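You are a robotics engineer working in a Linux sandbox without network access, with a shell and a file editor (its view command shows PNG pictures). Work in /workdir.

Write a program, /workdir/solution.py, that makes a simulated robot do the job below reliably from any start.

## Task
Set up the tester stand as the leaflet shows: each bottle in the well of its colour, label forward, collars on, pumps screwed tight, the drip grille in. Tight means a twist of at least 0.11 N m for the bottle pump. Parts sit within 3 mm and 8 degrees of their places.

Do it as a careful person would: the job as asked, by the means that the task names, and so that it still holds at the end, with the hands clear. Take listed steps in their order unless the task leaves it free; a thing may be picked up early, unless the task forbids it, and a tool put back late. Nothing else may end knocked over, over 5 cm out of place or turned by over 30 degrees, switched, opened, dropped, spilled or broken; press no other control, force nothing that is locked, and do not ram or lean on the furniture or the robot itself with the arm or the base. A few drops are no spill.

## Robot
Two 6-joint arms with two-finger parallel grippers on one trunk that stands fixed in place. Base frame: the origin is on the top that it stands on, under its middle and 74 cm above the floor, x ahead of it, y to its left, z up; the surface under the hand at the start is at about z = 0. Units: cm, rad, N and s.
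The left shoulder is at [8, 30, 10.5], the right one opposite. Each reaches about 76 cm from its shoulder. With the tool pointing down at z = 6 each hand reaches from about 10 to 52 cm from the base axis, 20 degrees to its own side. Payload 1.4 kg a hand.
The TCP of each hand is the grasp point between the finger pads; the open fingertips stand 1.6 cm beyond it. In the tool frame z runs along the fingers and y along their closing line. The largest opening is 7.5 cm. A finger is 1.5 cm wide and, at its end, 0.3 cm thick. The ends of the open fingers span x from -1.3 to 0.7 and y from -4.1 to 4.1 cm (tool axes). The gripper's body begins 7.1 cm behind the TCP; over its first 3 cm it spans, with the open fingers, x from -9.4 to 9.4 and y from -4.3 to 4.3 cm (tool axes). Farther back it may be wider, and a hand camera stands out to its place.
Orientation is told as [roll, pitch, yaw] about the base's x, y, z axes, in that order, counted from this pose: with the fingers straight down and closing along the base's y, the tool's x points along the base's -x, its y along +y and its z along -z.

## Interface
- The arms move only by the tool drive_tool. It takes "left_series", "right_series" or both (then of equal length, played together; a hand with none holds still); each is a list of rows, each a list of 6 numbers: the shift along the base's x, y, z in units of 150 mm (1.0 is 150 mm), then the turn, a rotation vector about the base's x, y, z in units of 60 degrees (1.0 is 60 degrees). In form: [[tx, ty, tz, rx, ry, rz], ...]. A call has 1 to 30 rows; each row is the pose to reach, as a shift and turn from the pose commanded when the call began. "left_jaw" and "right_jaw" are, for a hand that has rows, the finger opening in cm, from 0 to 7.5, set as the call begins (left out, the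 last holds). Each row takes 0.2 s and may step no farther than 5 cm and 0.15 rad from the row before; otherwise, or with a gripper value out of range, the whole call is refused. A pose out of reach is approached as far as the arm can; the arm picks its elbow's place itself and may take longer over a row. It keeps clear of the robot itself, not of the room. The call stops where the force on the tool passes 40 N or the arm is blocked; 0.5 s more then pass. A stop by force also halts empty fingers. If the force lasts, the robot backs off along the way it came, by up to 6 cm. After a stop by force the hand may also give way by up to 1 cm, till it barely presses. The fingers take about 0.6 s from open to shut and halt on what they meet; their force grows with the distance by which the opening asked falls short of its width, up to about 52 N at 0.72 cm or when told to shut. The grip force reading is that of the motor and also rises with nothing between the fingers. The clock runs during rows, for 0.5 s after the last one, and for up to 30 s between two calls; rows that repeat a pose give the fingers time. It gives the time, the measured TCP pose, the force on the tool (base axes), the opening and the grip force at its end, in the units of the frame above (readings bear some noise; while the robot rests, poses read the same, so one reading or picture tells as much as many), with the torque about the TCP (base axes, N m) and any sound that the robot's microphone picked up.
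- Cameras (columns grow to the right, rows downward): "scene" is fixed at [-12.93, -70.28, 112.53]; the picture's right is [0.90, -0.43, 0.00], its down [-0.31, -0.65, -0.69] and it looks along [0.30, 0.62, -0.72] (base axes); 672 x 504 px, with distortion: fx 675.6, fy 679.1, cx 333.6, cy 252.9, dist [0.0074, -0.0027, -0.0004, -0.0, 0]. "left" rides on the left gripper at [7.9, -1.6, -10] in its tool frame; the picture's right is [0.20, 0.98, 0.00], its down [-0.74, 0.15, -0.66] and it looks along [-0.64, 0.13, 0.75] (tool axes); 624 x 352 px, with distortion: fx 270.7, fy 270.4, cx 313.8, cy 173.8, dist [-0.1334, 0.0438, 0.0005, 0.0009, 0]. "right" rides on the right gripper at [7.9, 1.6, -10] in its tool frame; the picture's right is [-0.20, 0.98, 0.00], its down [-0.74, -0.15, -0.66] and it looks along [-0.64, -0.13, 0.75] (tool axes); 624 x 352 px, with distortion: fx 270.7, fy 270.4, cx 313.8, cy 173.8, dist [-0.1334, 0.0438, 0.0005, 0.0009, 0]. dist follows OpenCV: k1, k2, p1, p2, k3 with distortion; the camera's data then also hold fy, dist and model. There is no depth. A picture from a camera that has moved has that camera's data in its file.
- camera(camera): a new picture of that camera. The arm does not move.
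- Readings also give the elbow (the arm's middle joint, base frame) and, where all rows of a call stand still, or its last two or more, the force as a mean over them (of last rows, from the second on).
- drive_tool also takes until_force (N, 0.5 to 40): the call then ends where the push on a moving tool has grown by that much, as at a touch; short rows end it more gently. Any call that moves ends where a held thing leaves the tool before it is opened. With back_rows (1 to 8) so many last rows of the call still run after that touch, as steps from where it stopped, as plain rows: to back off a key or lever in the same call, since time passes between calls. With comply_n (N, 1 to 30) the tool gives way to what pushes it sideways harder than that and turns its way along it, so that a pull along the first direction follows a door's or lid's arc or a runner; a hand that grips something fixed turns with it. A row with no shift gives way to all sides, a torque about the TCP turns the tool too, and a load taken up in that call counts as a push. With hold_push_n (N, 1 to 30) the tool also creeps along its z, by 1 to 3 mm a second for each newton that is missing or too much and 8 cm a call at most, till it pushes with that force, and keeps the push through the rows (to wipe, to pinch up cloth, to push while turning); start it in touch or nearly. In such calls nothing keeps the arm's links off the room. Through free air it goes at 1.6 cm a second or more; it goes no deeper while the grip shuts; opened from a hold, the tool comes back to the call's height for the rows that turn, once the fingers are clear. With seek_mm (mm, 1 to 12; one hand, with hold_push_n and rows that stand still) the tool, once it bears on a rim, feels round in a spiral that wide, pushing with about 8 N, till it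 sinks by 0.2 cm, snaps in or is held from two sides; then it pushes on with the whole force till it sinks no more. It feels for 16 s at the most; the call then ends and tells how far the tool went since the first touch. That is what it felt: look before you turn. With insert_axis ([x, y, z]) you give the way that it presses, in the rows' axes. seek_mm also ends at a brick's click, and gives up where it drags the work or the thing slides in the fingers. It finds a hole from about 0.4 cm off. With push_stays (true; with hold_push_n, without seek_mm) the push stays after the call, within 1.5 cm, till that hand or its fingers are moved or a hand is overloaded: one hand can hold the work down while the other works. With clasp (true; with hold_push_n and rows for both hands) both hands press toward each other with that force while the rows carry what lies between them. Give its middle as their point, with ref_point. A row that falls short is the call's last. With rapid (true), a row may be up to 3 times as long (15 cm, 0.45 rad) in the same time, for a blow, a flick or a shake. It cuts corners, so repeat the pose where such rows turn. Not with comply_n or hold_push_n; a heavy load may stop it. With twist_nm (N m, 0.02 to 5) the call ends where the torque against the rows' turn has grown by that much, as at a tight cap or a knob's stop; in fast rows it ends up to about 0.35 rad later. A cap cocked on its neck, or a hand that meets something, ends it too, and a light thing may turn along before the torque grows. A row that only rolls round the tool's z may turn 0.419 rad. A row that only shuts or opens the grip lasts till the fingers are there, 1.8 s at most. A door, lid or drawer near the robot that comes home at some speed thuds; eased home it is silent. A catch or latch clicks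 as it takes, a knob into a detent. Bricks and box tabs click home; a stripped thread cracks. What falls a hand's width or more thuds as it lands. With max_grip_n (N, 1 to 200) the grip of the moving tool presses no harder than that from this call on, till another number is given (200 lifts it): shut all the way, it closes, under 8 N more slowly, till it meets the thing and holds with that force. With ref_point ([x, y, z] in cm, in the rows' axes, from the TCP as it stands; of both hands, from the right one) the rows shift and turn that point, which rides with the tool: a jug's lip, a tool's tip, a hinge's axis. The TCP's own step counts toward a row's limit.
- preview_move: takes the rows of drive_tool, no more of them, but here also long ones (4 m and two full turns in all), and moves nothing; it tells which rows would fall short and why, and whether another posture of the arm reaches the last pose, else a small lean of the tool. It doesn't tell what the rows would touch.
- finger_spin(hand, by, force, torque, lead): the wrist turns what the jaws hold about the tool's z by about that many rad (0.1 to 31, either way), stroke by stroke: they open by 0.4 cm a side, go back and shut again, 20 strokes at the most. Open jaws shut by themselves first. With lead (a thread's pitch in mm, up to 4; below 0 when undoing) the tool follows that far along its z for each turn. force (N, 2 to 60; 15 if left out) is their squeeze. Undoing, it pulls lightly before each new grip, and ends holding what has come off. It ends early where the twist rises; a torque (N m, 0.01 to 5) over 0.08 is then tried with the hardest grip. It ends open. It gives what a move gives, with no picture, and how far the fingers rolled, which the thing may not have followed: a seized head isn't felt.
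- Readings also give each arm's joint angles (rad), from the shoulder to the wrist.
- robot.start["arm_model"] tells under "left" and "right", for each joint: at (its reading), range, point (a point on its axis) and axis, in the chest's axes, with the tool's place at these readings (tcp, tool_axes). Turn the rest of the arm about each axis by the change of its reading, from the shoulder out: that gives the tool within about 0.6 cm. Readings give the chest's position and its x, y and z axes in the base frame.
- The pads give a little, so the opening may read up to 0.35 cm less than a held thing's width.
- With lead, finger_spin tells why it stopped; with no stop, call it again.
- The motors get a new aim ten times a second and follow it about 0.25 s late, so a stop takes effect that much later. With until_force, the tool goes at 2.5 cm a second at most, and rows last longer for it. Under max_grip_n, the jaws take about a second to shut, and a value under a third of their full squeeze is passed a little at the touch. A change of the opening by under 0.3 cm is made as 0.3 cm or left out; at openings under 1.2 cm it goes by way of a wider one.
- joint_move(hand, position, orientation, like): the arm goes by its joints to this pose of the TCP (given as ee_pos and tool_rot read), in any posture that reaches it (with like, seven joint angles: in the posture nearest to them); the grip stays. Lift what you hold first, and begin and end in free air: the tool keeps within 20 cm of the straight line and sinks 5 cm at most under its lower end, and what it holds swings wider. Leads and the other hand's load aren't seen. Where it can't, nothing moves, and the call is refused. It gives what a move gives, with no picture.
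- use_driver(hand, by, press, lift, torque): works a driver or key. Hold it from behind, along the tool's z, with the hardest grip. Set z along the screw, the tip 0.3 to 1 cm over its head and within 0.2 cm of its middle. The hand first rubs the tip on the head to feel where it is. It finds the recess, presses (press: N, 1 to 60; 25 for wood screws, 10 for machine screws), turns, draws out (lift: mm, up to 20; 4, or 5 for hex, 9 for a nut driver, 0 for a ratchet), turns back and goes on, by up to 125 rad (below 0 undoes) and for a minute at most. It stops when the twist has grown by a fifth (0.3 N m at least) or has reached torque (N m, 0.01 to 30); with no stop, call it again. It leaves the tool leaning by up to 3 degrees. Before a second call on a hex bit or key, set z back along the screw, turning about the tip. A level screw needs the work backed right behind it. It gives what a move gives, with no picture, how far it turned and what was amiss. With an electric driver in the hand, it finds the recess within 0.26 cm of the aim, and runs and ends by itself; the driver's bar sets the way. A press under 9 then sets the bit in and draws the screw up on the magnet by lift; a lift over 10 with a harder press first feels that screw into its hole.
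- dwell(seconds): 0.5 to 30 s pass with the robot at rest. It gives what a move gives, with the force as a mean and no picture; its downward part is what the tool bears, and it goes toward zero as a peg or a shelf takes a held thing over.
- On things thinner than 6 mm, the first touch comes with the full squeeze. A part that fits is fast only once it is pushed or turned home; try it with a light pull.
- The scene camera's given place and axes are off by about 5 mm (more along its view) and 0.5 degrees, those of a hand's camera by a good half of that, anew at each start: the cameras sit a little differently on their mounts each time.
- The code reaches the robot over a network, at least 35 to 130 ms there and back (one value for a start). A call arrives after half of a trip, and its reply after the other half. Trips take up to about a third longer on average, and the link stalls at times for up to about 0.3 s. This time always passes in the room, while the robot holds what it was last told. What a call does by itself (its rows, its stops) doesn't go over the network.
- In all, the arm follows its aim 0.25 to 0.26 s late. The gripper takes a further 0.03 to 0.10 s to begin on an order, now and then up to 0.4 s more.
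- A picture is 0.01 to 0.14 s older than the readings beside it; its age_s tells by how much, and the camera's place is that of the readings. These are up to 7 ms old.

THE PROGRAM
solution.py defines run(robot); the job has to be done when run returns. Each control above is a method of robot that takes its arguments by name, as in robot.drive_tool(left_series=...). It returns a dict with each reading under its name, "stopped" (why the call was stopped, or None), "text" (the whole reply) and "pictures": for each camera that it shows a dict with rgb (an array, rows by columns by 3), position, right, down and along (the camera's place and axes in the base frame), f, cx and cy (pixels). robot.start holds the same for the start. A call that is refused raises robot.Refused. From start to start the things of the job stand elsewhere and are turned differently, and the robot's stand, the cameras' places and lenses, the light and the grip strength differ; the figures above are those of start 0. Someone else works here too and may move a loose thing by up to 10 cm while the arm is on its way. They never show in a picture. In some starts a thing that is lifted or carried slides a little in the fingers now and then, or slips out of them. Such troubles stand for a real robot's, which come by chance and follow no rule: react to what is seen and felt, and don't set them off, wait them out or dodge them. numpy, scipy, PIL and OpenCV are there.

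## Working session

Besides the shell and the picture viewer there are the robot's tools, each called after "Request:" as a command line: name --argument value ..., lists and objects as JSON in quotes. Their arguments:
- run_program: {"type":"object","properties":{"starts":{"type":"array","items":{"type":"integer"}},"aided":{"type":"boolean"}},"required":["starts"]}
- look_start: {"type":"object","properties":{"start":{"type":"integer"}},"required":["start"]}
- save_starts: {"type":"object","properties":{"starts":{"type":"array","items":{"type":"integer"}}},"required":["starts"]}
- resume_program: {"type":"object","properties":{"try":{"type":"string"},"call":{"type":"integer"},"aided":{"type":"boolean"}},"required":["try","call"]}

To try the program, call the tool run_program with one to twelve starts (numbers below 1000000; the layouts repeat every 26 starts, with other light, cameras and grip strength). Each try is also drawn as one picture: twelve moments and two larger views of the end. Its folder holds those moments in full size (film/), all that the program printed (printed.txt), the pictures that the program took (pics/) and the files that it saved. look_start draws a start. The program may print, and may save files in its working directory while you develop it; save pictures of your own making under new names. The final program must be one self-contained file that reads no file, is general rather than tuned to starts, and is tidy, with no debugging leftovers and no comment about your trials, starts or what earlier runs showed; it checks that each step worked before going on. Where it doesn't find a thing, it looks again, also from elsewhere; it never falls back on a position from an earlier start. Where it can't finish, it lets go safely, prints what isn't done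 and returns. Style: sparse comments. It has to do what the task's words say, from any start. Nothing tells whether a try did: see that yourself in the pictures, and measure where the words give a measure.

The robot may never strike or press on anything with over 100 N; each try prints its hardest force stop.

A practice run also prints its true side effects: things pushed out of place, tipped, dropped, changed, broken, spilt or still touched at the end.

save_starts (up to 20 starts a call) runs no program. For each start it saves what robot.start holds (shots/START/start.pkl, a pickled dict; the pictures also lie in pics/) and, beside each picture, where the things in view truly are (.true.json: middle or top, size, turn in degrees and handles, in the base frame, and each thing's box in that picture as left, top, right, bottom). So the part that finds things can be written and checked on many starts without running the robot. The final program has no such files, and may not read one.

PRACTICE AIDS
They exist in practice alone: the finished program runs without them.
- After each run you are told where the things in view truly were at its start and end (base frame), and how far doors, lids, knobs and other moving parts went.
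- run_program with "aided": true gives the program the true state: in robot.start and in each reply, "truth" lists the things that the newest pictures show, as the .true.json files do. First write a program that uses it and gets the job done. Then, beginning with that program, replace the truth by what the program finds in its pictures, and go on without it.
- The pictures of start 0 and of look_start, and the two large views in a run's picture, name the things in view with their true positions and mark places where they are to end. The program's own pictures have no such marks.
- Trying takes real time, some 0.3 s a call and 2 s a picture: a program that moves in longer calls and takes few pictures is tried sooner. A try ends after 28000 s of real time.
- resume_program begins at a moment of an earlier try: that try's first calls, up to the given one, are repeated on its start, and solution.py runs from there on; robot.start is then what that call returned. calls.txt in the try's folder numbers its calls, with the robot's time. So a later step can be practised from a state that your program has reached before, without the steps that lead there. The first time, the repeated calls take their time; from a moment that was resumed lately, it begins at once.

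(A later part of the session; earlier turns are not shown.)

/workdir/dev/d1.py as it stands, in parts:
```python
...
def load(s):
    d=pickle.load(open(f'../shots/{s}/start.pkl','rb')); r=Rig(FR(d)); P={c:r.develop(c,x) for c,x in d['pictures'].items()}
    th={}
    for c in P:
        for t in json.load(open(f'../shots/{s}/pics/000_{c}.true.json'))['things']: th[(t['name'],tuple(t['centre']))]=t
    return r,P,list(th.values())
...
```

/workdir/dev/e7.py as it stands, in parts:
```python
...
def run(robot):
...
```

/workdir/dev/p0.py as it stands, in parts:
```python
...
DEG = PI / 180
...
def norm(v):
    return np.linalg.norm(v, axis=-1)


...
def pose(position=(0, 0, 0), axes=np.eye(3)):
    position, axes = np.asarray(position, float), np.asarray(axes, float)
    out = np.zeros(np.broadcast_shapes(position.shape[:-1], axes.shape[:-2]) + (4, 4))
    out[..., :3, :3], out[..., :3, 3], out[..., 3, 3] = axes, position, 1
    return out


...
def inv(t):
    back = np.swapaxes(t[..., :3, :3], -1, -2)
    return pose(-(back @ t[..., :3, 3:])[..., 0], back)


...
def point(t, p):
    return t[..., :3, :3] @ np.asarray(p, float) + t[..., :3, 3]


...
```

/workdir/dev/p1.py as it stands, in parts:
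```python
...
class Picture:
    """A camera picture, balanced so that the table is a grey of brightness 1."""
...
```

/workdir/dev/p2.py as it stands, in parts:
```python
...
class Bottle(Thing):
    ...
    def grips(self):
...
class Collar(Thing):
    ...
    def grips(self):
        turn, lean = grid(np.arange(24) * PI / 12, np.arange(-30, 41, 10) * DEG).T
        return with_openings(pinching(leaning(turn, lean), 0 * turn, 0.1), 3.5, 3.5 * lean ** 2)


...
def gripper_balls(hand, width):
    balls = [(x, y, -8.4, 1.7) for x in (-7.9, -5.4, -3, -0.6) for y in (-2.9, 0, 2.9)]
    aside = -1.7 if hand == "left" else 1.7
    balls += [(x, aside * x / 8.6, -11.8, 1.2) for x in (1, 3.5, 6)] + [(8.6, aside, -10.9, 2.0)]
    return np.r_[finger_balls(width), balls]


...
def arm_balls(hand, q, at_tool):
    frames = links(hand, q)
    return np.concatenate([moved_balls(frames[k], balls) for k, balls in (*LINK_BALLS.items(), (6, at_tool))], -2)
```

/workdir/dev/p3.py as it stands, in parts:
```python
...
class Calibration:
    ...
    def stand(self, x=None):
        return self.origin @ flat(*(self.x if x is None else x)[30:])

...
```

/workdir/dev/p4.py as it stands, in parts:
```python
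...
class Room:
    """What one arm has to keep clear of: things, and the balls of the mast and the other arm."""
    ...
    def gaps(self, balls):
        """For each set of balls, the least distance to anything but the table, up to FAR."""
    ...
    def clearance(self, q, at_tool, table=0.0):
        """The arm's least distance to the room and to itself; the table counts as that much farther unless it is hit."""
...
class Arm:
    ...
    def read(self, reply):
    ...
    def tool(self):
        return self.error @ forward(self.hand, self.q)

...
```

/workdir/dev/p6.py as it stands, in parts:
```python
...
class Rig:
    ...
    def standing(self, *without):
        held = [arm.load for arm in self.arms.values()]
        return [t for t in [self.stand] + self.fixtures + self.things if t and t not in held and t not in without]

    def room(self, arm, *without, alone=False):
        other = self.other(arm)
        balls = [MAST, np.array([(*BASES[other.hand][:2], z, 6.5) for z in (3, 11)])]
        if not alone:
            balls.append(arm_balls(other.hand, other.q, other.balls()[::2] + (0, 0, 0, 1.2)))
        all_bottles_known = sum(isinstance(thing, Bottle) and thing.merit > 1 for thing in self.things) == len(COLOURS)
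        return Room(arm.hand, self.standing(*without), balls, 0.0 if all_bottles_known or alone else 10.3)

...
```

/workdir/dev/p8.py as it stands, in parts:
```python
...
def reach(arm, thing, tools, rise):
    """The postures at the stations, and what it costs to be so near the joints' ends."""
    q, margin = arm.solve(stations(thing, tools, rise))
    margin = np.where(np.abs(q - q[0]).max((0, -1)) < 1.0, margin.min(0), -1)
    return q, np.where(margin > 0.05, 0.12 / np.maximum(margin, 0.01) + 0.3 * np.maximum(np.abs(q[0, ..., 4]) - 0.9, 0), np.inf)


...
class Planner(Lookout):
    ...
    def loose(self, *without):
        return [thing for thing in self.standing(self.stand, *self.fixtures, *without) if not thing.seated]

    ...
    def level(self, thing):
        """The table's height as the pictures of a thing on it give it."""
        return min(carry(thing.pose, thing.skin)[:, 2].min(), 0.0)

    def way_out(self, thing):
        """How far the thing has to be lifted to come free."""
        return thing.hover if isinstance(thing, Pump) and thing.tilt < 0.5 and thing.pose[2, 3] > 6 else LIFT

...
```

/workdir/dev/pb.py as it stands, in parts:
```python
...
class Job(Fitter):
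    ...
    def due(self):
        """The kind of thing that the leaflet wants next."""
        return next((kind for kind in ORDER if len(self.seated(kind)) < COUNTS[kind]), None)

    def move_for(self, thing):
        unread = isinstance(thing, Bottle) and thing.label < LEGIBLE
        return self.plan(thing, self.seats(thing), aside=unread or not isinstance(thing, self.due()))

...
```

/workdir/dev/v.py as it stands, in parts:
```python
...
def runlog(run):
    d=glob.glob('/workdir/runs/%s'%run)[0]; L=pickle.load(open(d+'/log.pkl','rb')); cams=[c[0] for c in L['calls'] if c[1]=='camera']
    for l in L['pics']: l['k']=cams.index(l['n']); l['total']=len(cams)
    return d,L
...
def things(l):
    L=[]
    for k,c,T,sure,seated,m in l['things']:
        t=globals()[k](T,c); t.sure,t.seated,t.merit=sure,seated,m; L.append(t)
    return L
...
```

View /tmp/a.png

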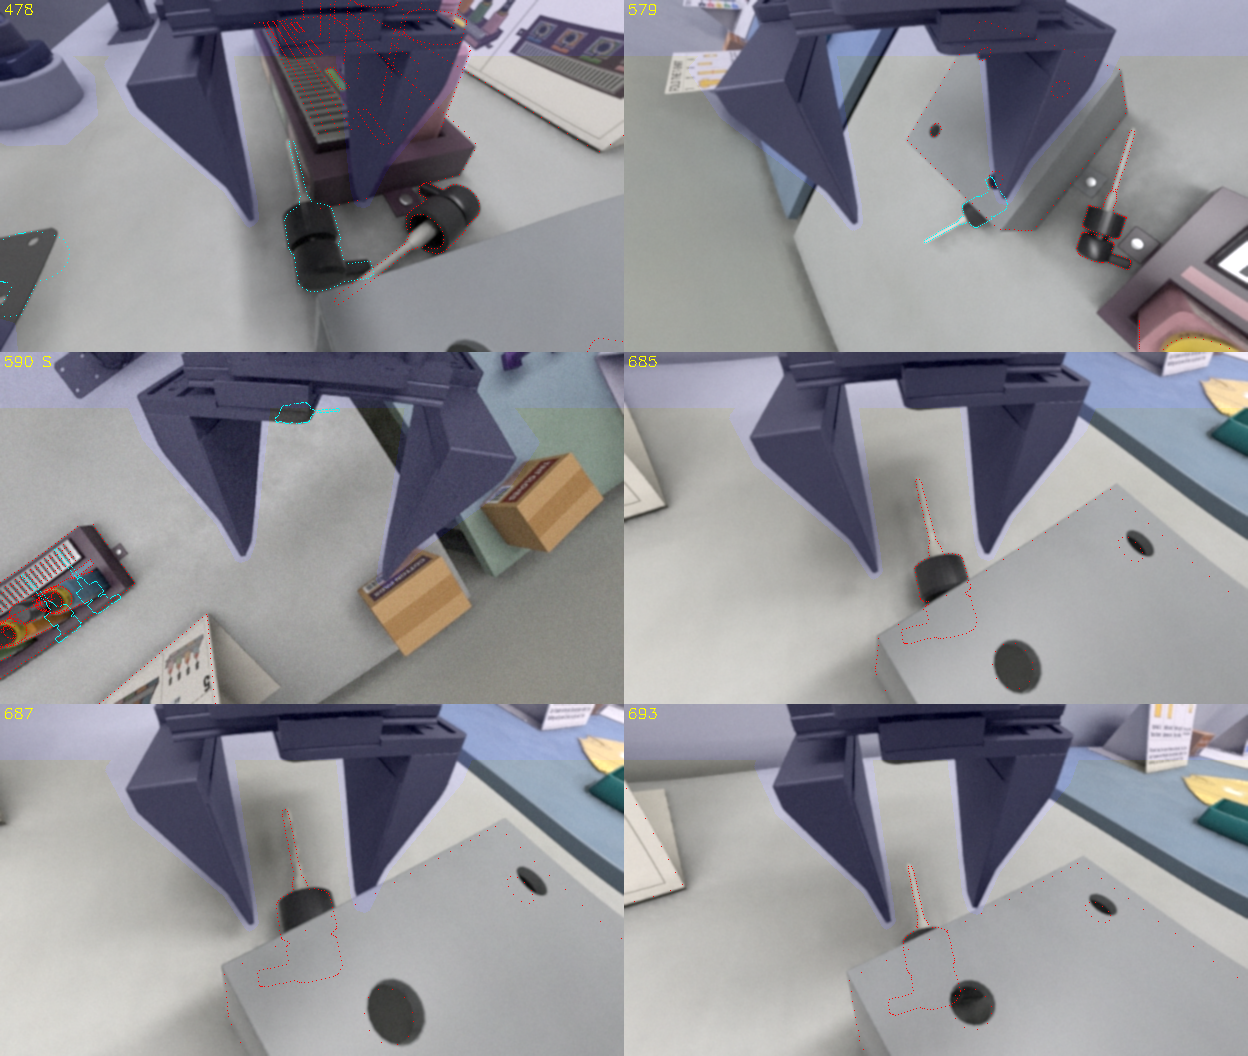

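```bash
cd /workdir/dev; cat > st.py <<'E'
from v import *
class Fake:
    def __init__(s,start): s.start=pickle.load(open('/workdir/shots/%d/start.pkl'%(start%26),'rb')); s.n=0
def state(run,n):
    d,L=runlog(run); r=Job(Fake(int(run.split('start')[1]))); D=pickle.load(open(d+'/s0.pkl','rb'))
    r.calibration.__dict__.update(D['cal']); r.cells,r.scanned,r.bare=D['cells'],D['scanned'],D['bare']
    for h,b in D['blanks'].items(): r.blanks[h]=Picture.__new__(Picture); r.blanks[h].__dict__.update(b)
    l=[l for l in L['pics'] if l['n']<=n][-1]; r.calibration.x=l['x']; th=things(l); r.stand,r.fixtures,r.things=th[0],th[1:4],th[4:]; r.stand.colours=D['things'][0][1]['colours']
    for t in r.things: t.label=1; t.tight=t.seated
    c=[c for c in L['calls'] if c[0]<=n and c[1]=='drive_tool'][-1]
    for h,a in r.arms.items():
        a.read(c[3])
        if h in l['grip']: a.grip=a.seized=l['grip'][h]; a.load=min(r.things,key=lambda t:norm((t.pose-a.tool@a.grip)[:3,3]))
    return r,d,L,l
def desc(m): return m and '%s %s cost %.1f lean %.0f open %.1f %s'%(m.thing,m.arm.hand,m.cost,math.asin(np.clip(-m.grip[2,0],-1,1))/DEG,m.opening,'FINAL' if m.final else 'spot %s'%m.target[:2,3].round())
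def why(r,t):
    g=t.grips(); print(t,'at',point(inv(r.stand.pose),t.centre).round(1),'axis',(inv(r.stand.pose)@t.pose)[:3,2].round(2),'spout',(inv(r.stand.pose)@t.pose)[:3,0].round(2),len(g.cost),'grips')
    for a in r.arms.values():
        q,c=reach(a,t,t.pose@g.tool,r.way_out(t)); ok=np.flatnonzero(np.isfinite(c)); room=r.room(a,t,alone=True); room.ground=r.level(t)
        G=np.array([[room.clearance(q[s,k][None],gripper_balls(a.hand,g.opening[k]),.75)[0] for s in range(3)] for k in ok]).reshape(-1,3)
        print(' ',a.hand,len(ok),'reachable;',(G.min(1)>.1).sum() if len(ok) else 0,'free')
        for k in np.argsort(-G.min(1))[:3] if len(ok) else ():
            s=G[k].argmin(); B=arm_balls(a.hand,q[s,ok[k]],gripper_balls(a.hand,g.opening[ok[k]])); W=[(Room(a.hand,[o],[]).gaps(B[None])[0],str(o)) for o in r.standing(t)]
            print('    lean %.0f open %.1f'%(math.asin(np.clip(-g.tool[ok[k],2,0],-1,1))/DEG,g.opening[ok[k]]),G[k].round(2),[(round(x,2),o) for x,o in sorted(W)[:2]])
if __name__=='__main__':
    r,d,L,l=state(sys.argv[1],int(sys.argv[2]))
    for t in r.loose():
        if t.sure and isinstance(t,r.due()): why(r,t); t0=time.time(); print('  ->',desc(r.move_for(t)),'%.1fs'%(time.time()-t0))
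E
python st.py 018_start8 575;  grep -v '^[a-z]' ../runs/018_start9/out.txt | grep -v 'hover\|turn \|sink\|load' | sed -n '/PICK pump/,$p' | cut -c1-110 | head -48
```

```text
pump at [21.   0.3  1.3] axis [-0.35  0.93 -0.05] spout [-0.88 -0.35 -0.32] 144 grips
  left 0 reachable; 0 free
  right 32 reachable; 0 free
    lean 82 open 4.1 [0.01 0.55 0.22] [(np.float64(0.09), 'stand'), (np.float64(0.21), 'pink bottle')]
    lean 89 open 4.1 [-0.18  1.12  0.69] [(np.float64(0.06), 'stand'), (np.float64(0.11), 'pink bottle')]
    lean 78 open 4.1 [-0.39  1.01  0.86] [(np.float64(-0.24), 'rack'), (np.float64(0.08), 'stand')]
  -> None 1.5s
pump at [31.1  7.1  1.3] axis [-0.36 -0.93 -0.1 ] spout [ 0.68 -0.34  0.65] 148 grips
  left 0 reachable; 0 free
  right 36 reachable; 0 free
    lean -78 open 4.1 [0.1  0.85 0.1 ] [(np.float64(0.1), 'rack'), (np.float64(4.0), 'blue bottle')]
    lean -78 open 4.1 [0.09 0.59 0.12] [(np.float64(0.12), 'rack'), (np.float64(4.0), 'blue bottle')]
    lean -78 open 5.4 [-0.16  0.6  -0.16] [(np.float64(-0.14), 'rack'), (np.float64(4.0), 'blue bottle')]
  -> None 1.3s
#299 PICK pump right cost 9.5 lean -90 open 5.4 spot [ 40. -21.] [ 22. -34.   1.] t 480
#311   held w 2.96 q 0.72 (-0.00 0.12 -0.27|2.5 -0.6 -0.2)
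#311 PUT pump right cost 4.2 lean -89 open 5.4 spot [ 47. -17.] t 499
#313 TROUBLE the pump has slid in the fingers
#313 PUT pump right cost 5.8 lean -83 open 4.1 spot [-23. -20.] t 506
#322   doubt pump [14.  6.  2.]
#322   doubt pump [14.  6.  2.]
#324 TROUBLE no collar can be taken
#324   doubt collar [ 39. -35.  -1.]
#326 TROUBLE no collar can be taken
#326   doubt collar [ 38. -35.  -0.]
#328 TROUBLE no collar can be taken
#328 PICK collar right cost 16.6 lean 10 open 5.9 FINAL [ 38. -35.  -0.] t 547
#340   held w 3.42 q 0.72 (-0.06 -0.01 -0.49|0.1 -0.9 -0.1)
#340 PUT collar right cost 0.7 lean 11 open 5.8 FINAL t 566
#354   CONFIRM collar True q 0.73 [ 0.15  0.08 -0.08] dz 0.14
#354 PICK pump right cost 5.0 lean 82 open 5.4 FINAL [ 23. -23.   1.] t 584
#362   held w 2.96 q 0.72 (0.08 0.09 0.02|0.4 0.2 -0.8)
#362 PUT pump right cost 0.3 lean 82 open 5.4 FINAL t 597
#390   CONFIRM pump True q 0.90 [ 0.09 -0.05  0.13] dz 0.24
#452 PICK pump left cost 6.4 lean 82 open 5.4 FINAL [15.  6.  2.] t 748
#455   doubt pump [15.  6.  2.]
#455 TROUBLE the pump is not seen where it was
#459 PICK pump left cost 8.6 lean 82 open 5.4 FINAL [15.  6.  2.] t 768
#467   held w 2.96 q 0.72 (0.07 -0.05 0.07|-1.0 0.5 0.0)
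#467 PUT pump left cost 0.2 lean 82 open 5.4 FINAL t 780
#482   CONFIRM pump True q 0.87 [-0.12  0.1  -0.01] dz 0.08
#532 PICK pump right cost 9.6 lean -90 open 5.4 spot [ -9. -19.] [ 46. -48.   2.] t 907
#536   doubt pump [ 45. -47.   1.]
#536 TROUBLE the pump is not seen where it was
#540 PICK pump right cost 12.1 lean -90 open 5.4 spot [-18. -13.] [ 45. -48.   1.] t 925
#549   held w 3.00 q 0.54 (-0.38 -0.02 0.17|-5.6 5.3 -1.7)
#549 PUT pump right cost 4.1 lean -84 open 5.4 spot [-21. -15.] t 938
#555   doubt pump [18.  5.  2.]
#555   doubt pump [18.  5.  2.]
#559 PICK pump left cost 5.7 lean 73 open 5.4 FINAL [21.  4.  2.] t 961
#569   held w 2.98 q 0.67 (-0.36 -0.00 -0.26|4.1 21.5 -0.8)
#569 PUT pump left cost 4.5 lean 51 open 5.4 spot [-56.   3.] t 982
#577 PICK pump left cost 6.0 lean 82 open 5.4 FINAL [37. 40.  1.] t 996
#585   held w 3.00 q 0.72 (0.05 -0.02 0.03|0.2 0.0 -0.3)
#585 PUT pump left cost 0.3 lean 82 open 5.4 FINAL t 1005
#612   CONFIRM pump True q 0.87 [-0.03  0.08  0.02] dz 0.09
#663   doubt pump [ 34. -39.   1.]
#667 TROUBLE no pump can be taken
#667   doubt pump [ 34. -40.   2.]
#683 TROUBLE no pump can be taken
#719 TROUBLE no pump can be taken
#741 TROUBLE no pump can be taken
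```

```bash
cd /workdir/dev; ls; wc -l p?.py; cat mk.sh; cat e7.py; cat dv.py
```

```text
a1.py
a2.py
a3.py
a4.py
a4b.py
a5.py
a6.py
b1.py
b2.py
b3.py
b4.py
b5.py
b6.py
b7.py
b8.py
b9.py
ba0.py
c1.py
c2.py
c3.py
c4.py
c5.py
c6.py
c7.py
c8.py
c9.py
cal.pkl
cal2.pkl
col.py
d1.py
d2.py
dv.py
e1.py
e2.py
e3.py
e4.py
e5.py
e6.py
e7.py
e8.py
ed.py
f1.py
f2.py
fix.pkl
g1.py
g2.py
g3.py
k1.py
k2.py
kin0.py
lib.py
m1.py
m2.py
m3.py
m4.py
m5.py
mk.sh
mont.py
o1.py
o2.py
p0.py
p1.py
p2.py
p3.py
p4.py
p5.py
p6.py
p7.py
p8.py
p9.py
pa.py
pb.py
s1.py
s2.py
s3.py
st.py
stands.pkl
t1.py
t2.py
tr.py
u.py
v.py
x0.py
x1.py
   191 p0.py
   315 p1.py
   328 p2.py
   118 p3.py
   243 p4.py
   224 p5.py
   181 p6.py
   291 p7.py
   135 p8.py
   119 p9.py
   138 pa.py
   146 pb.py
  2429 total
#!/bin/sh
cd /workdir/dev; cat p[0-9a-c].py > ../solution.py; for f in "$@"; do echo >> ../solution.py; echo >> ../solution.py; cat $f >> ../solution.py; done; python -m py_compile ../solution.py; rm -rf ../__pycache__
import sys as _sys, io as _io
def run(robot):
    r=Job(Proxy(robot)); out=_sys.stdout; _sys.stdout=buf=_io.StringIO(); t0=_time.time(); c0=_time.process_time()
    try:
        r.get_bearings(); r.search(*ORDER); say('survey',r.robot.t,[(k.__name__,c) for k,c in r.missing()]); save_state(r,'s0.pkl')
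        r.work(); r.park_both(); say('END',r.robot.t,r.undone())
    except Exception: print(_tb.format_exc()[-900:])
    _sys.stdout=out; open('out.txt','w').write(buf.getvalue())
    print(buf.getvalue().strip().split('\n')[-1][:200],'troubles',buf.getvalue().count('TROUBLE'),'wall %d cpu %d'%(_time.time()-t0,_time.process_time()-c0))
    dump()
import pickle as _pk, time as _time, traceback as _tb
np.set_printoptions(precision=3,suppress=True,linewidth=170)
LOG=[]; RIG=[]
def rel(T,G):
    d=step_between(G,T); return '(%.2f %.2f %.2f|%.1f %.1f %.1f)'%(*d[:3],*(d[3:]/DEG))
def snap(r): return [(type(t).__name__,t.colour,t.pose.copy(),t.sure,t.seated,float(t.merit)) for t in [r.stand]+r.fixtures+r.things if t]
class Proxy:
    def __init__(s,robot): s._r=robot; s.start=robot.start; s.Refused=robot.Refused; s.n=0; s.t=0; s.calls=[]; s.truth=None
    def __getattr__(s,k):
        f=getattr(s._r,k)
        def g(**kw):
            if LOG and 'things' not in LOG[-1] and RIG: LOG[-1]['things']=snap(RIG[0])
            o=f(**kw); s.n+=1; s.t=o.get('time',s.t); s.truth=o.get('truth',getattr(s,'truth',None))
            s.calls.append((s.n,k,{a:b for a,b in kw.items() if 'series' not in a},{a:b for a,b in o.items() if a not in('pictures','truth','arm_model')},{h:a.aim.copy() for h,a in RIG[0].arms.items()} if RIG else None))
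            return o
        return g
_look=Rig.look
def _lk(self,camera,*a):
    if not RIG: RIG.append(self)
    n=len(self.calibration.sightings); p=_look(self,camera,*a)
    LOG.append(dict(n=self.robot.n,cam=camera,pose=p.pose.copy(),tool=p.tool,q=p.q,width=p.width,hidden=np.packbits(p.hidden>.5),stand=len(self.calibration.sightings)>n,x=self.calibration.x.copy(),truth=self.robot.truth,grip={h:a.grip.copy() for h,a in self.arms.items() if a.load}))
    return p
Rig.look=_lk
def say(*a): print('#%d'%RIG[0].robot.n if RIG else '#',*a)
def dump():
    if LOG and RIG: LOG[-1].setdefault('things',snap(RIG[0]))
    _pk.dump(dict(pics=LOG,calls=RIG[0].robot.calls if RIG else []),open('log.pkl','wb'))
def save_state(r,name):
    def plain(o): return {k:v for k,v in o.__dict__.items() if k not in('calibration','robot','skin','load','reply')}
    _pk.dump(dict(n=r.robot.n,cal=plain(r.calibration),arms={h:plain(a) for h,a in r.arms.items()},things=[(type(t).__name__,plain(t)) for t in [r.stand]+r.fixtures+r.things],
      blanks={h:{k:v for k,v in b.__dict__.items() if k in('hidden','pose','focal','centre','dist')} for h,b in r.blanks.items()},cells=r.cells,scanned=r.scanned,bare=r.bare),open(name,'wb'))
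def load_state(r,path):
    d=_pk.load(open(path,'rb')); r.calibration.__dict__.update(d['cal']); r.robot.n=d['n']; r.cells,r.scanned=d['cells'],d['scanned']; RIG.append(r); r.bare=d.get("bare",0.)
    for h,a in r.arms.items(): a.__dict__.update(d['arms'][h])
    for h,b in d['blanks'].items(): r.blanks[h]=Picture.__new__(Picture); r.blanks[h].__dict__.update(b)
    L=[]
    for k,v in d['things']: t=globals()[k](v['pose']); t.__dict__.update(v); L.append(t)
    r.stand,r.fixtures,r.things=L[0],L[1:4],L[4:]
def extra(a): return [l for l in a.reply['text'].split('\n') if not l.startswith(('left','right','time','chest'))]
def wrapm(cls,name,pre=None,post=None):
    f=getattr(cls,name)
    def g(self,*a,**k):
        c=pre(self,*a,**k) if pre else None
        o=f(self,*a,**k)
        if post: post(self,o,c,*a,**k)
        return o
    setattr(cls,name,g)
def desc(m): return '%s %s cost %.1f lean %.0f open %.1f %s'%(m.thing,m.arm.hand,m.cost,math.asin(np.clip(-m.grip[2,0],-1,1))/DEG,m.opening,'FINAL' if m.final else 'spot %s'%m.target[:2,3].round())
wrapm(Hands,'pick',lambda s,m:say('PICK',desc(m),m.thing.pose[:3,3].round(),'t %.0f'%s.robot.t),lambda s,o,c,m:say('  held w %.2f q %.2f'%(m.arm.width,m.arm.sharp),rel(inv(m.arm.grip),m.grip)))
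wrapm(Hands,'put',lambda s,m,b:say('PUT',desc(m),'t %.0f'%s.robot.t))
wrapm(Rig,'see_load',lambda s,a,p:a.grip,lambda s,o,g,a,p:(not o or norm(step_between(g,a.grip)*(1,1,1,9,9,9))>.45) and say('  load',o,'q %.2f'%a.sharp,rel(a.grip,g)))
wrapm(Hands,'hover',None,lambda s,o,c,a,t,b,h,w:say('  hover',rel(a.tool@a.grip,shifted(o,h*EZ)),'S' if LOG[-1]['stand'] else '','err',rel(a.tool,forward(a.hand,a.q))))
wrapm(Hands,'sink',None,lambda s,o,c,a,seat,h:say('  sink %.1f'%h,o,rel(a.tool@a.grip,seat),a.reply[a.hand+'_contact_force']))
wrapm(Job,'confirm',None,lambda s,o,c,t,p:say('  CONFIRM',t,o,'q %.2f'%s.last[0].quality,s.last[1].mean(0).round(2),'dz %.2f'%abs(s.last[1][:,2]).max()))
wrapm(Lookout,'doubt',lambda s,t:say('  doubt',t,t.pose[:3,3].round()))
wrapm(Job,'recover',lambda s,e:say('TROUBLE',str(e)[:110]))
def steps(r,n,until=lambda:False):
    bad=0
    for _ in range(n):
        if until() or not r.undone() or bad>5: break
        try: r.step()
        except Trouble as e: r.recover(e); bad+=1
def tp(r,p):
    T=[t for t in (r.robot.truth or []) if 'pump' in t['name']]
    if not T: return ''
    t=min(T,key=lambda t:norm(np.array(t['centre'])-p.centre)); return 'TRUE %s yaw %s tilt %s'%(t['centre'],t['yaw'],t['tilt'])
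wrapm(Fitter,'turn_pump',None,lambda s,o,c,a,p,b,t,k:say('  turn',a.hand[0],'%.0f'%(t/DEG),k.twist,o,'wound %.0f'%(p.wound/DEG),'seen %.0f'%(wrap(yaw_of(p.pose)+PI/2)/DEG),tp(s,p)))
```

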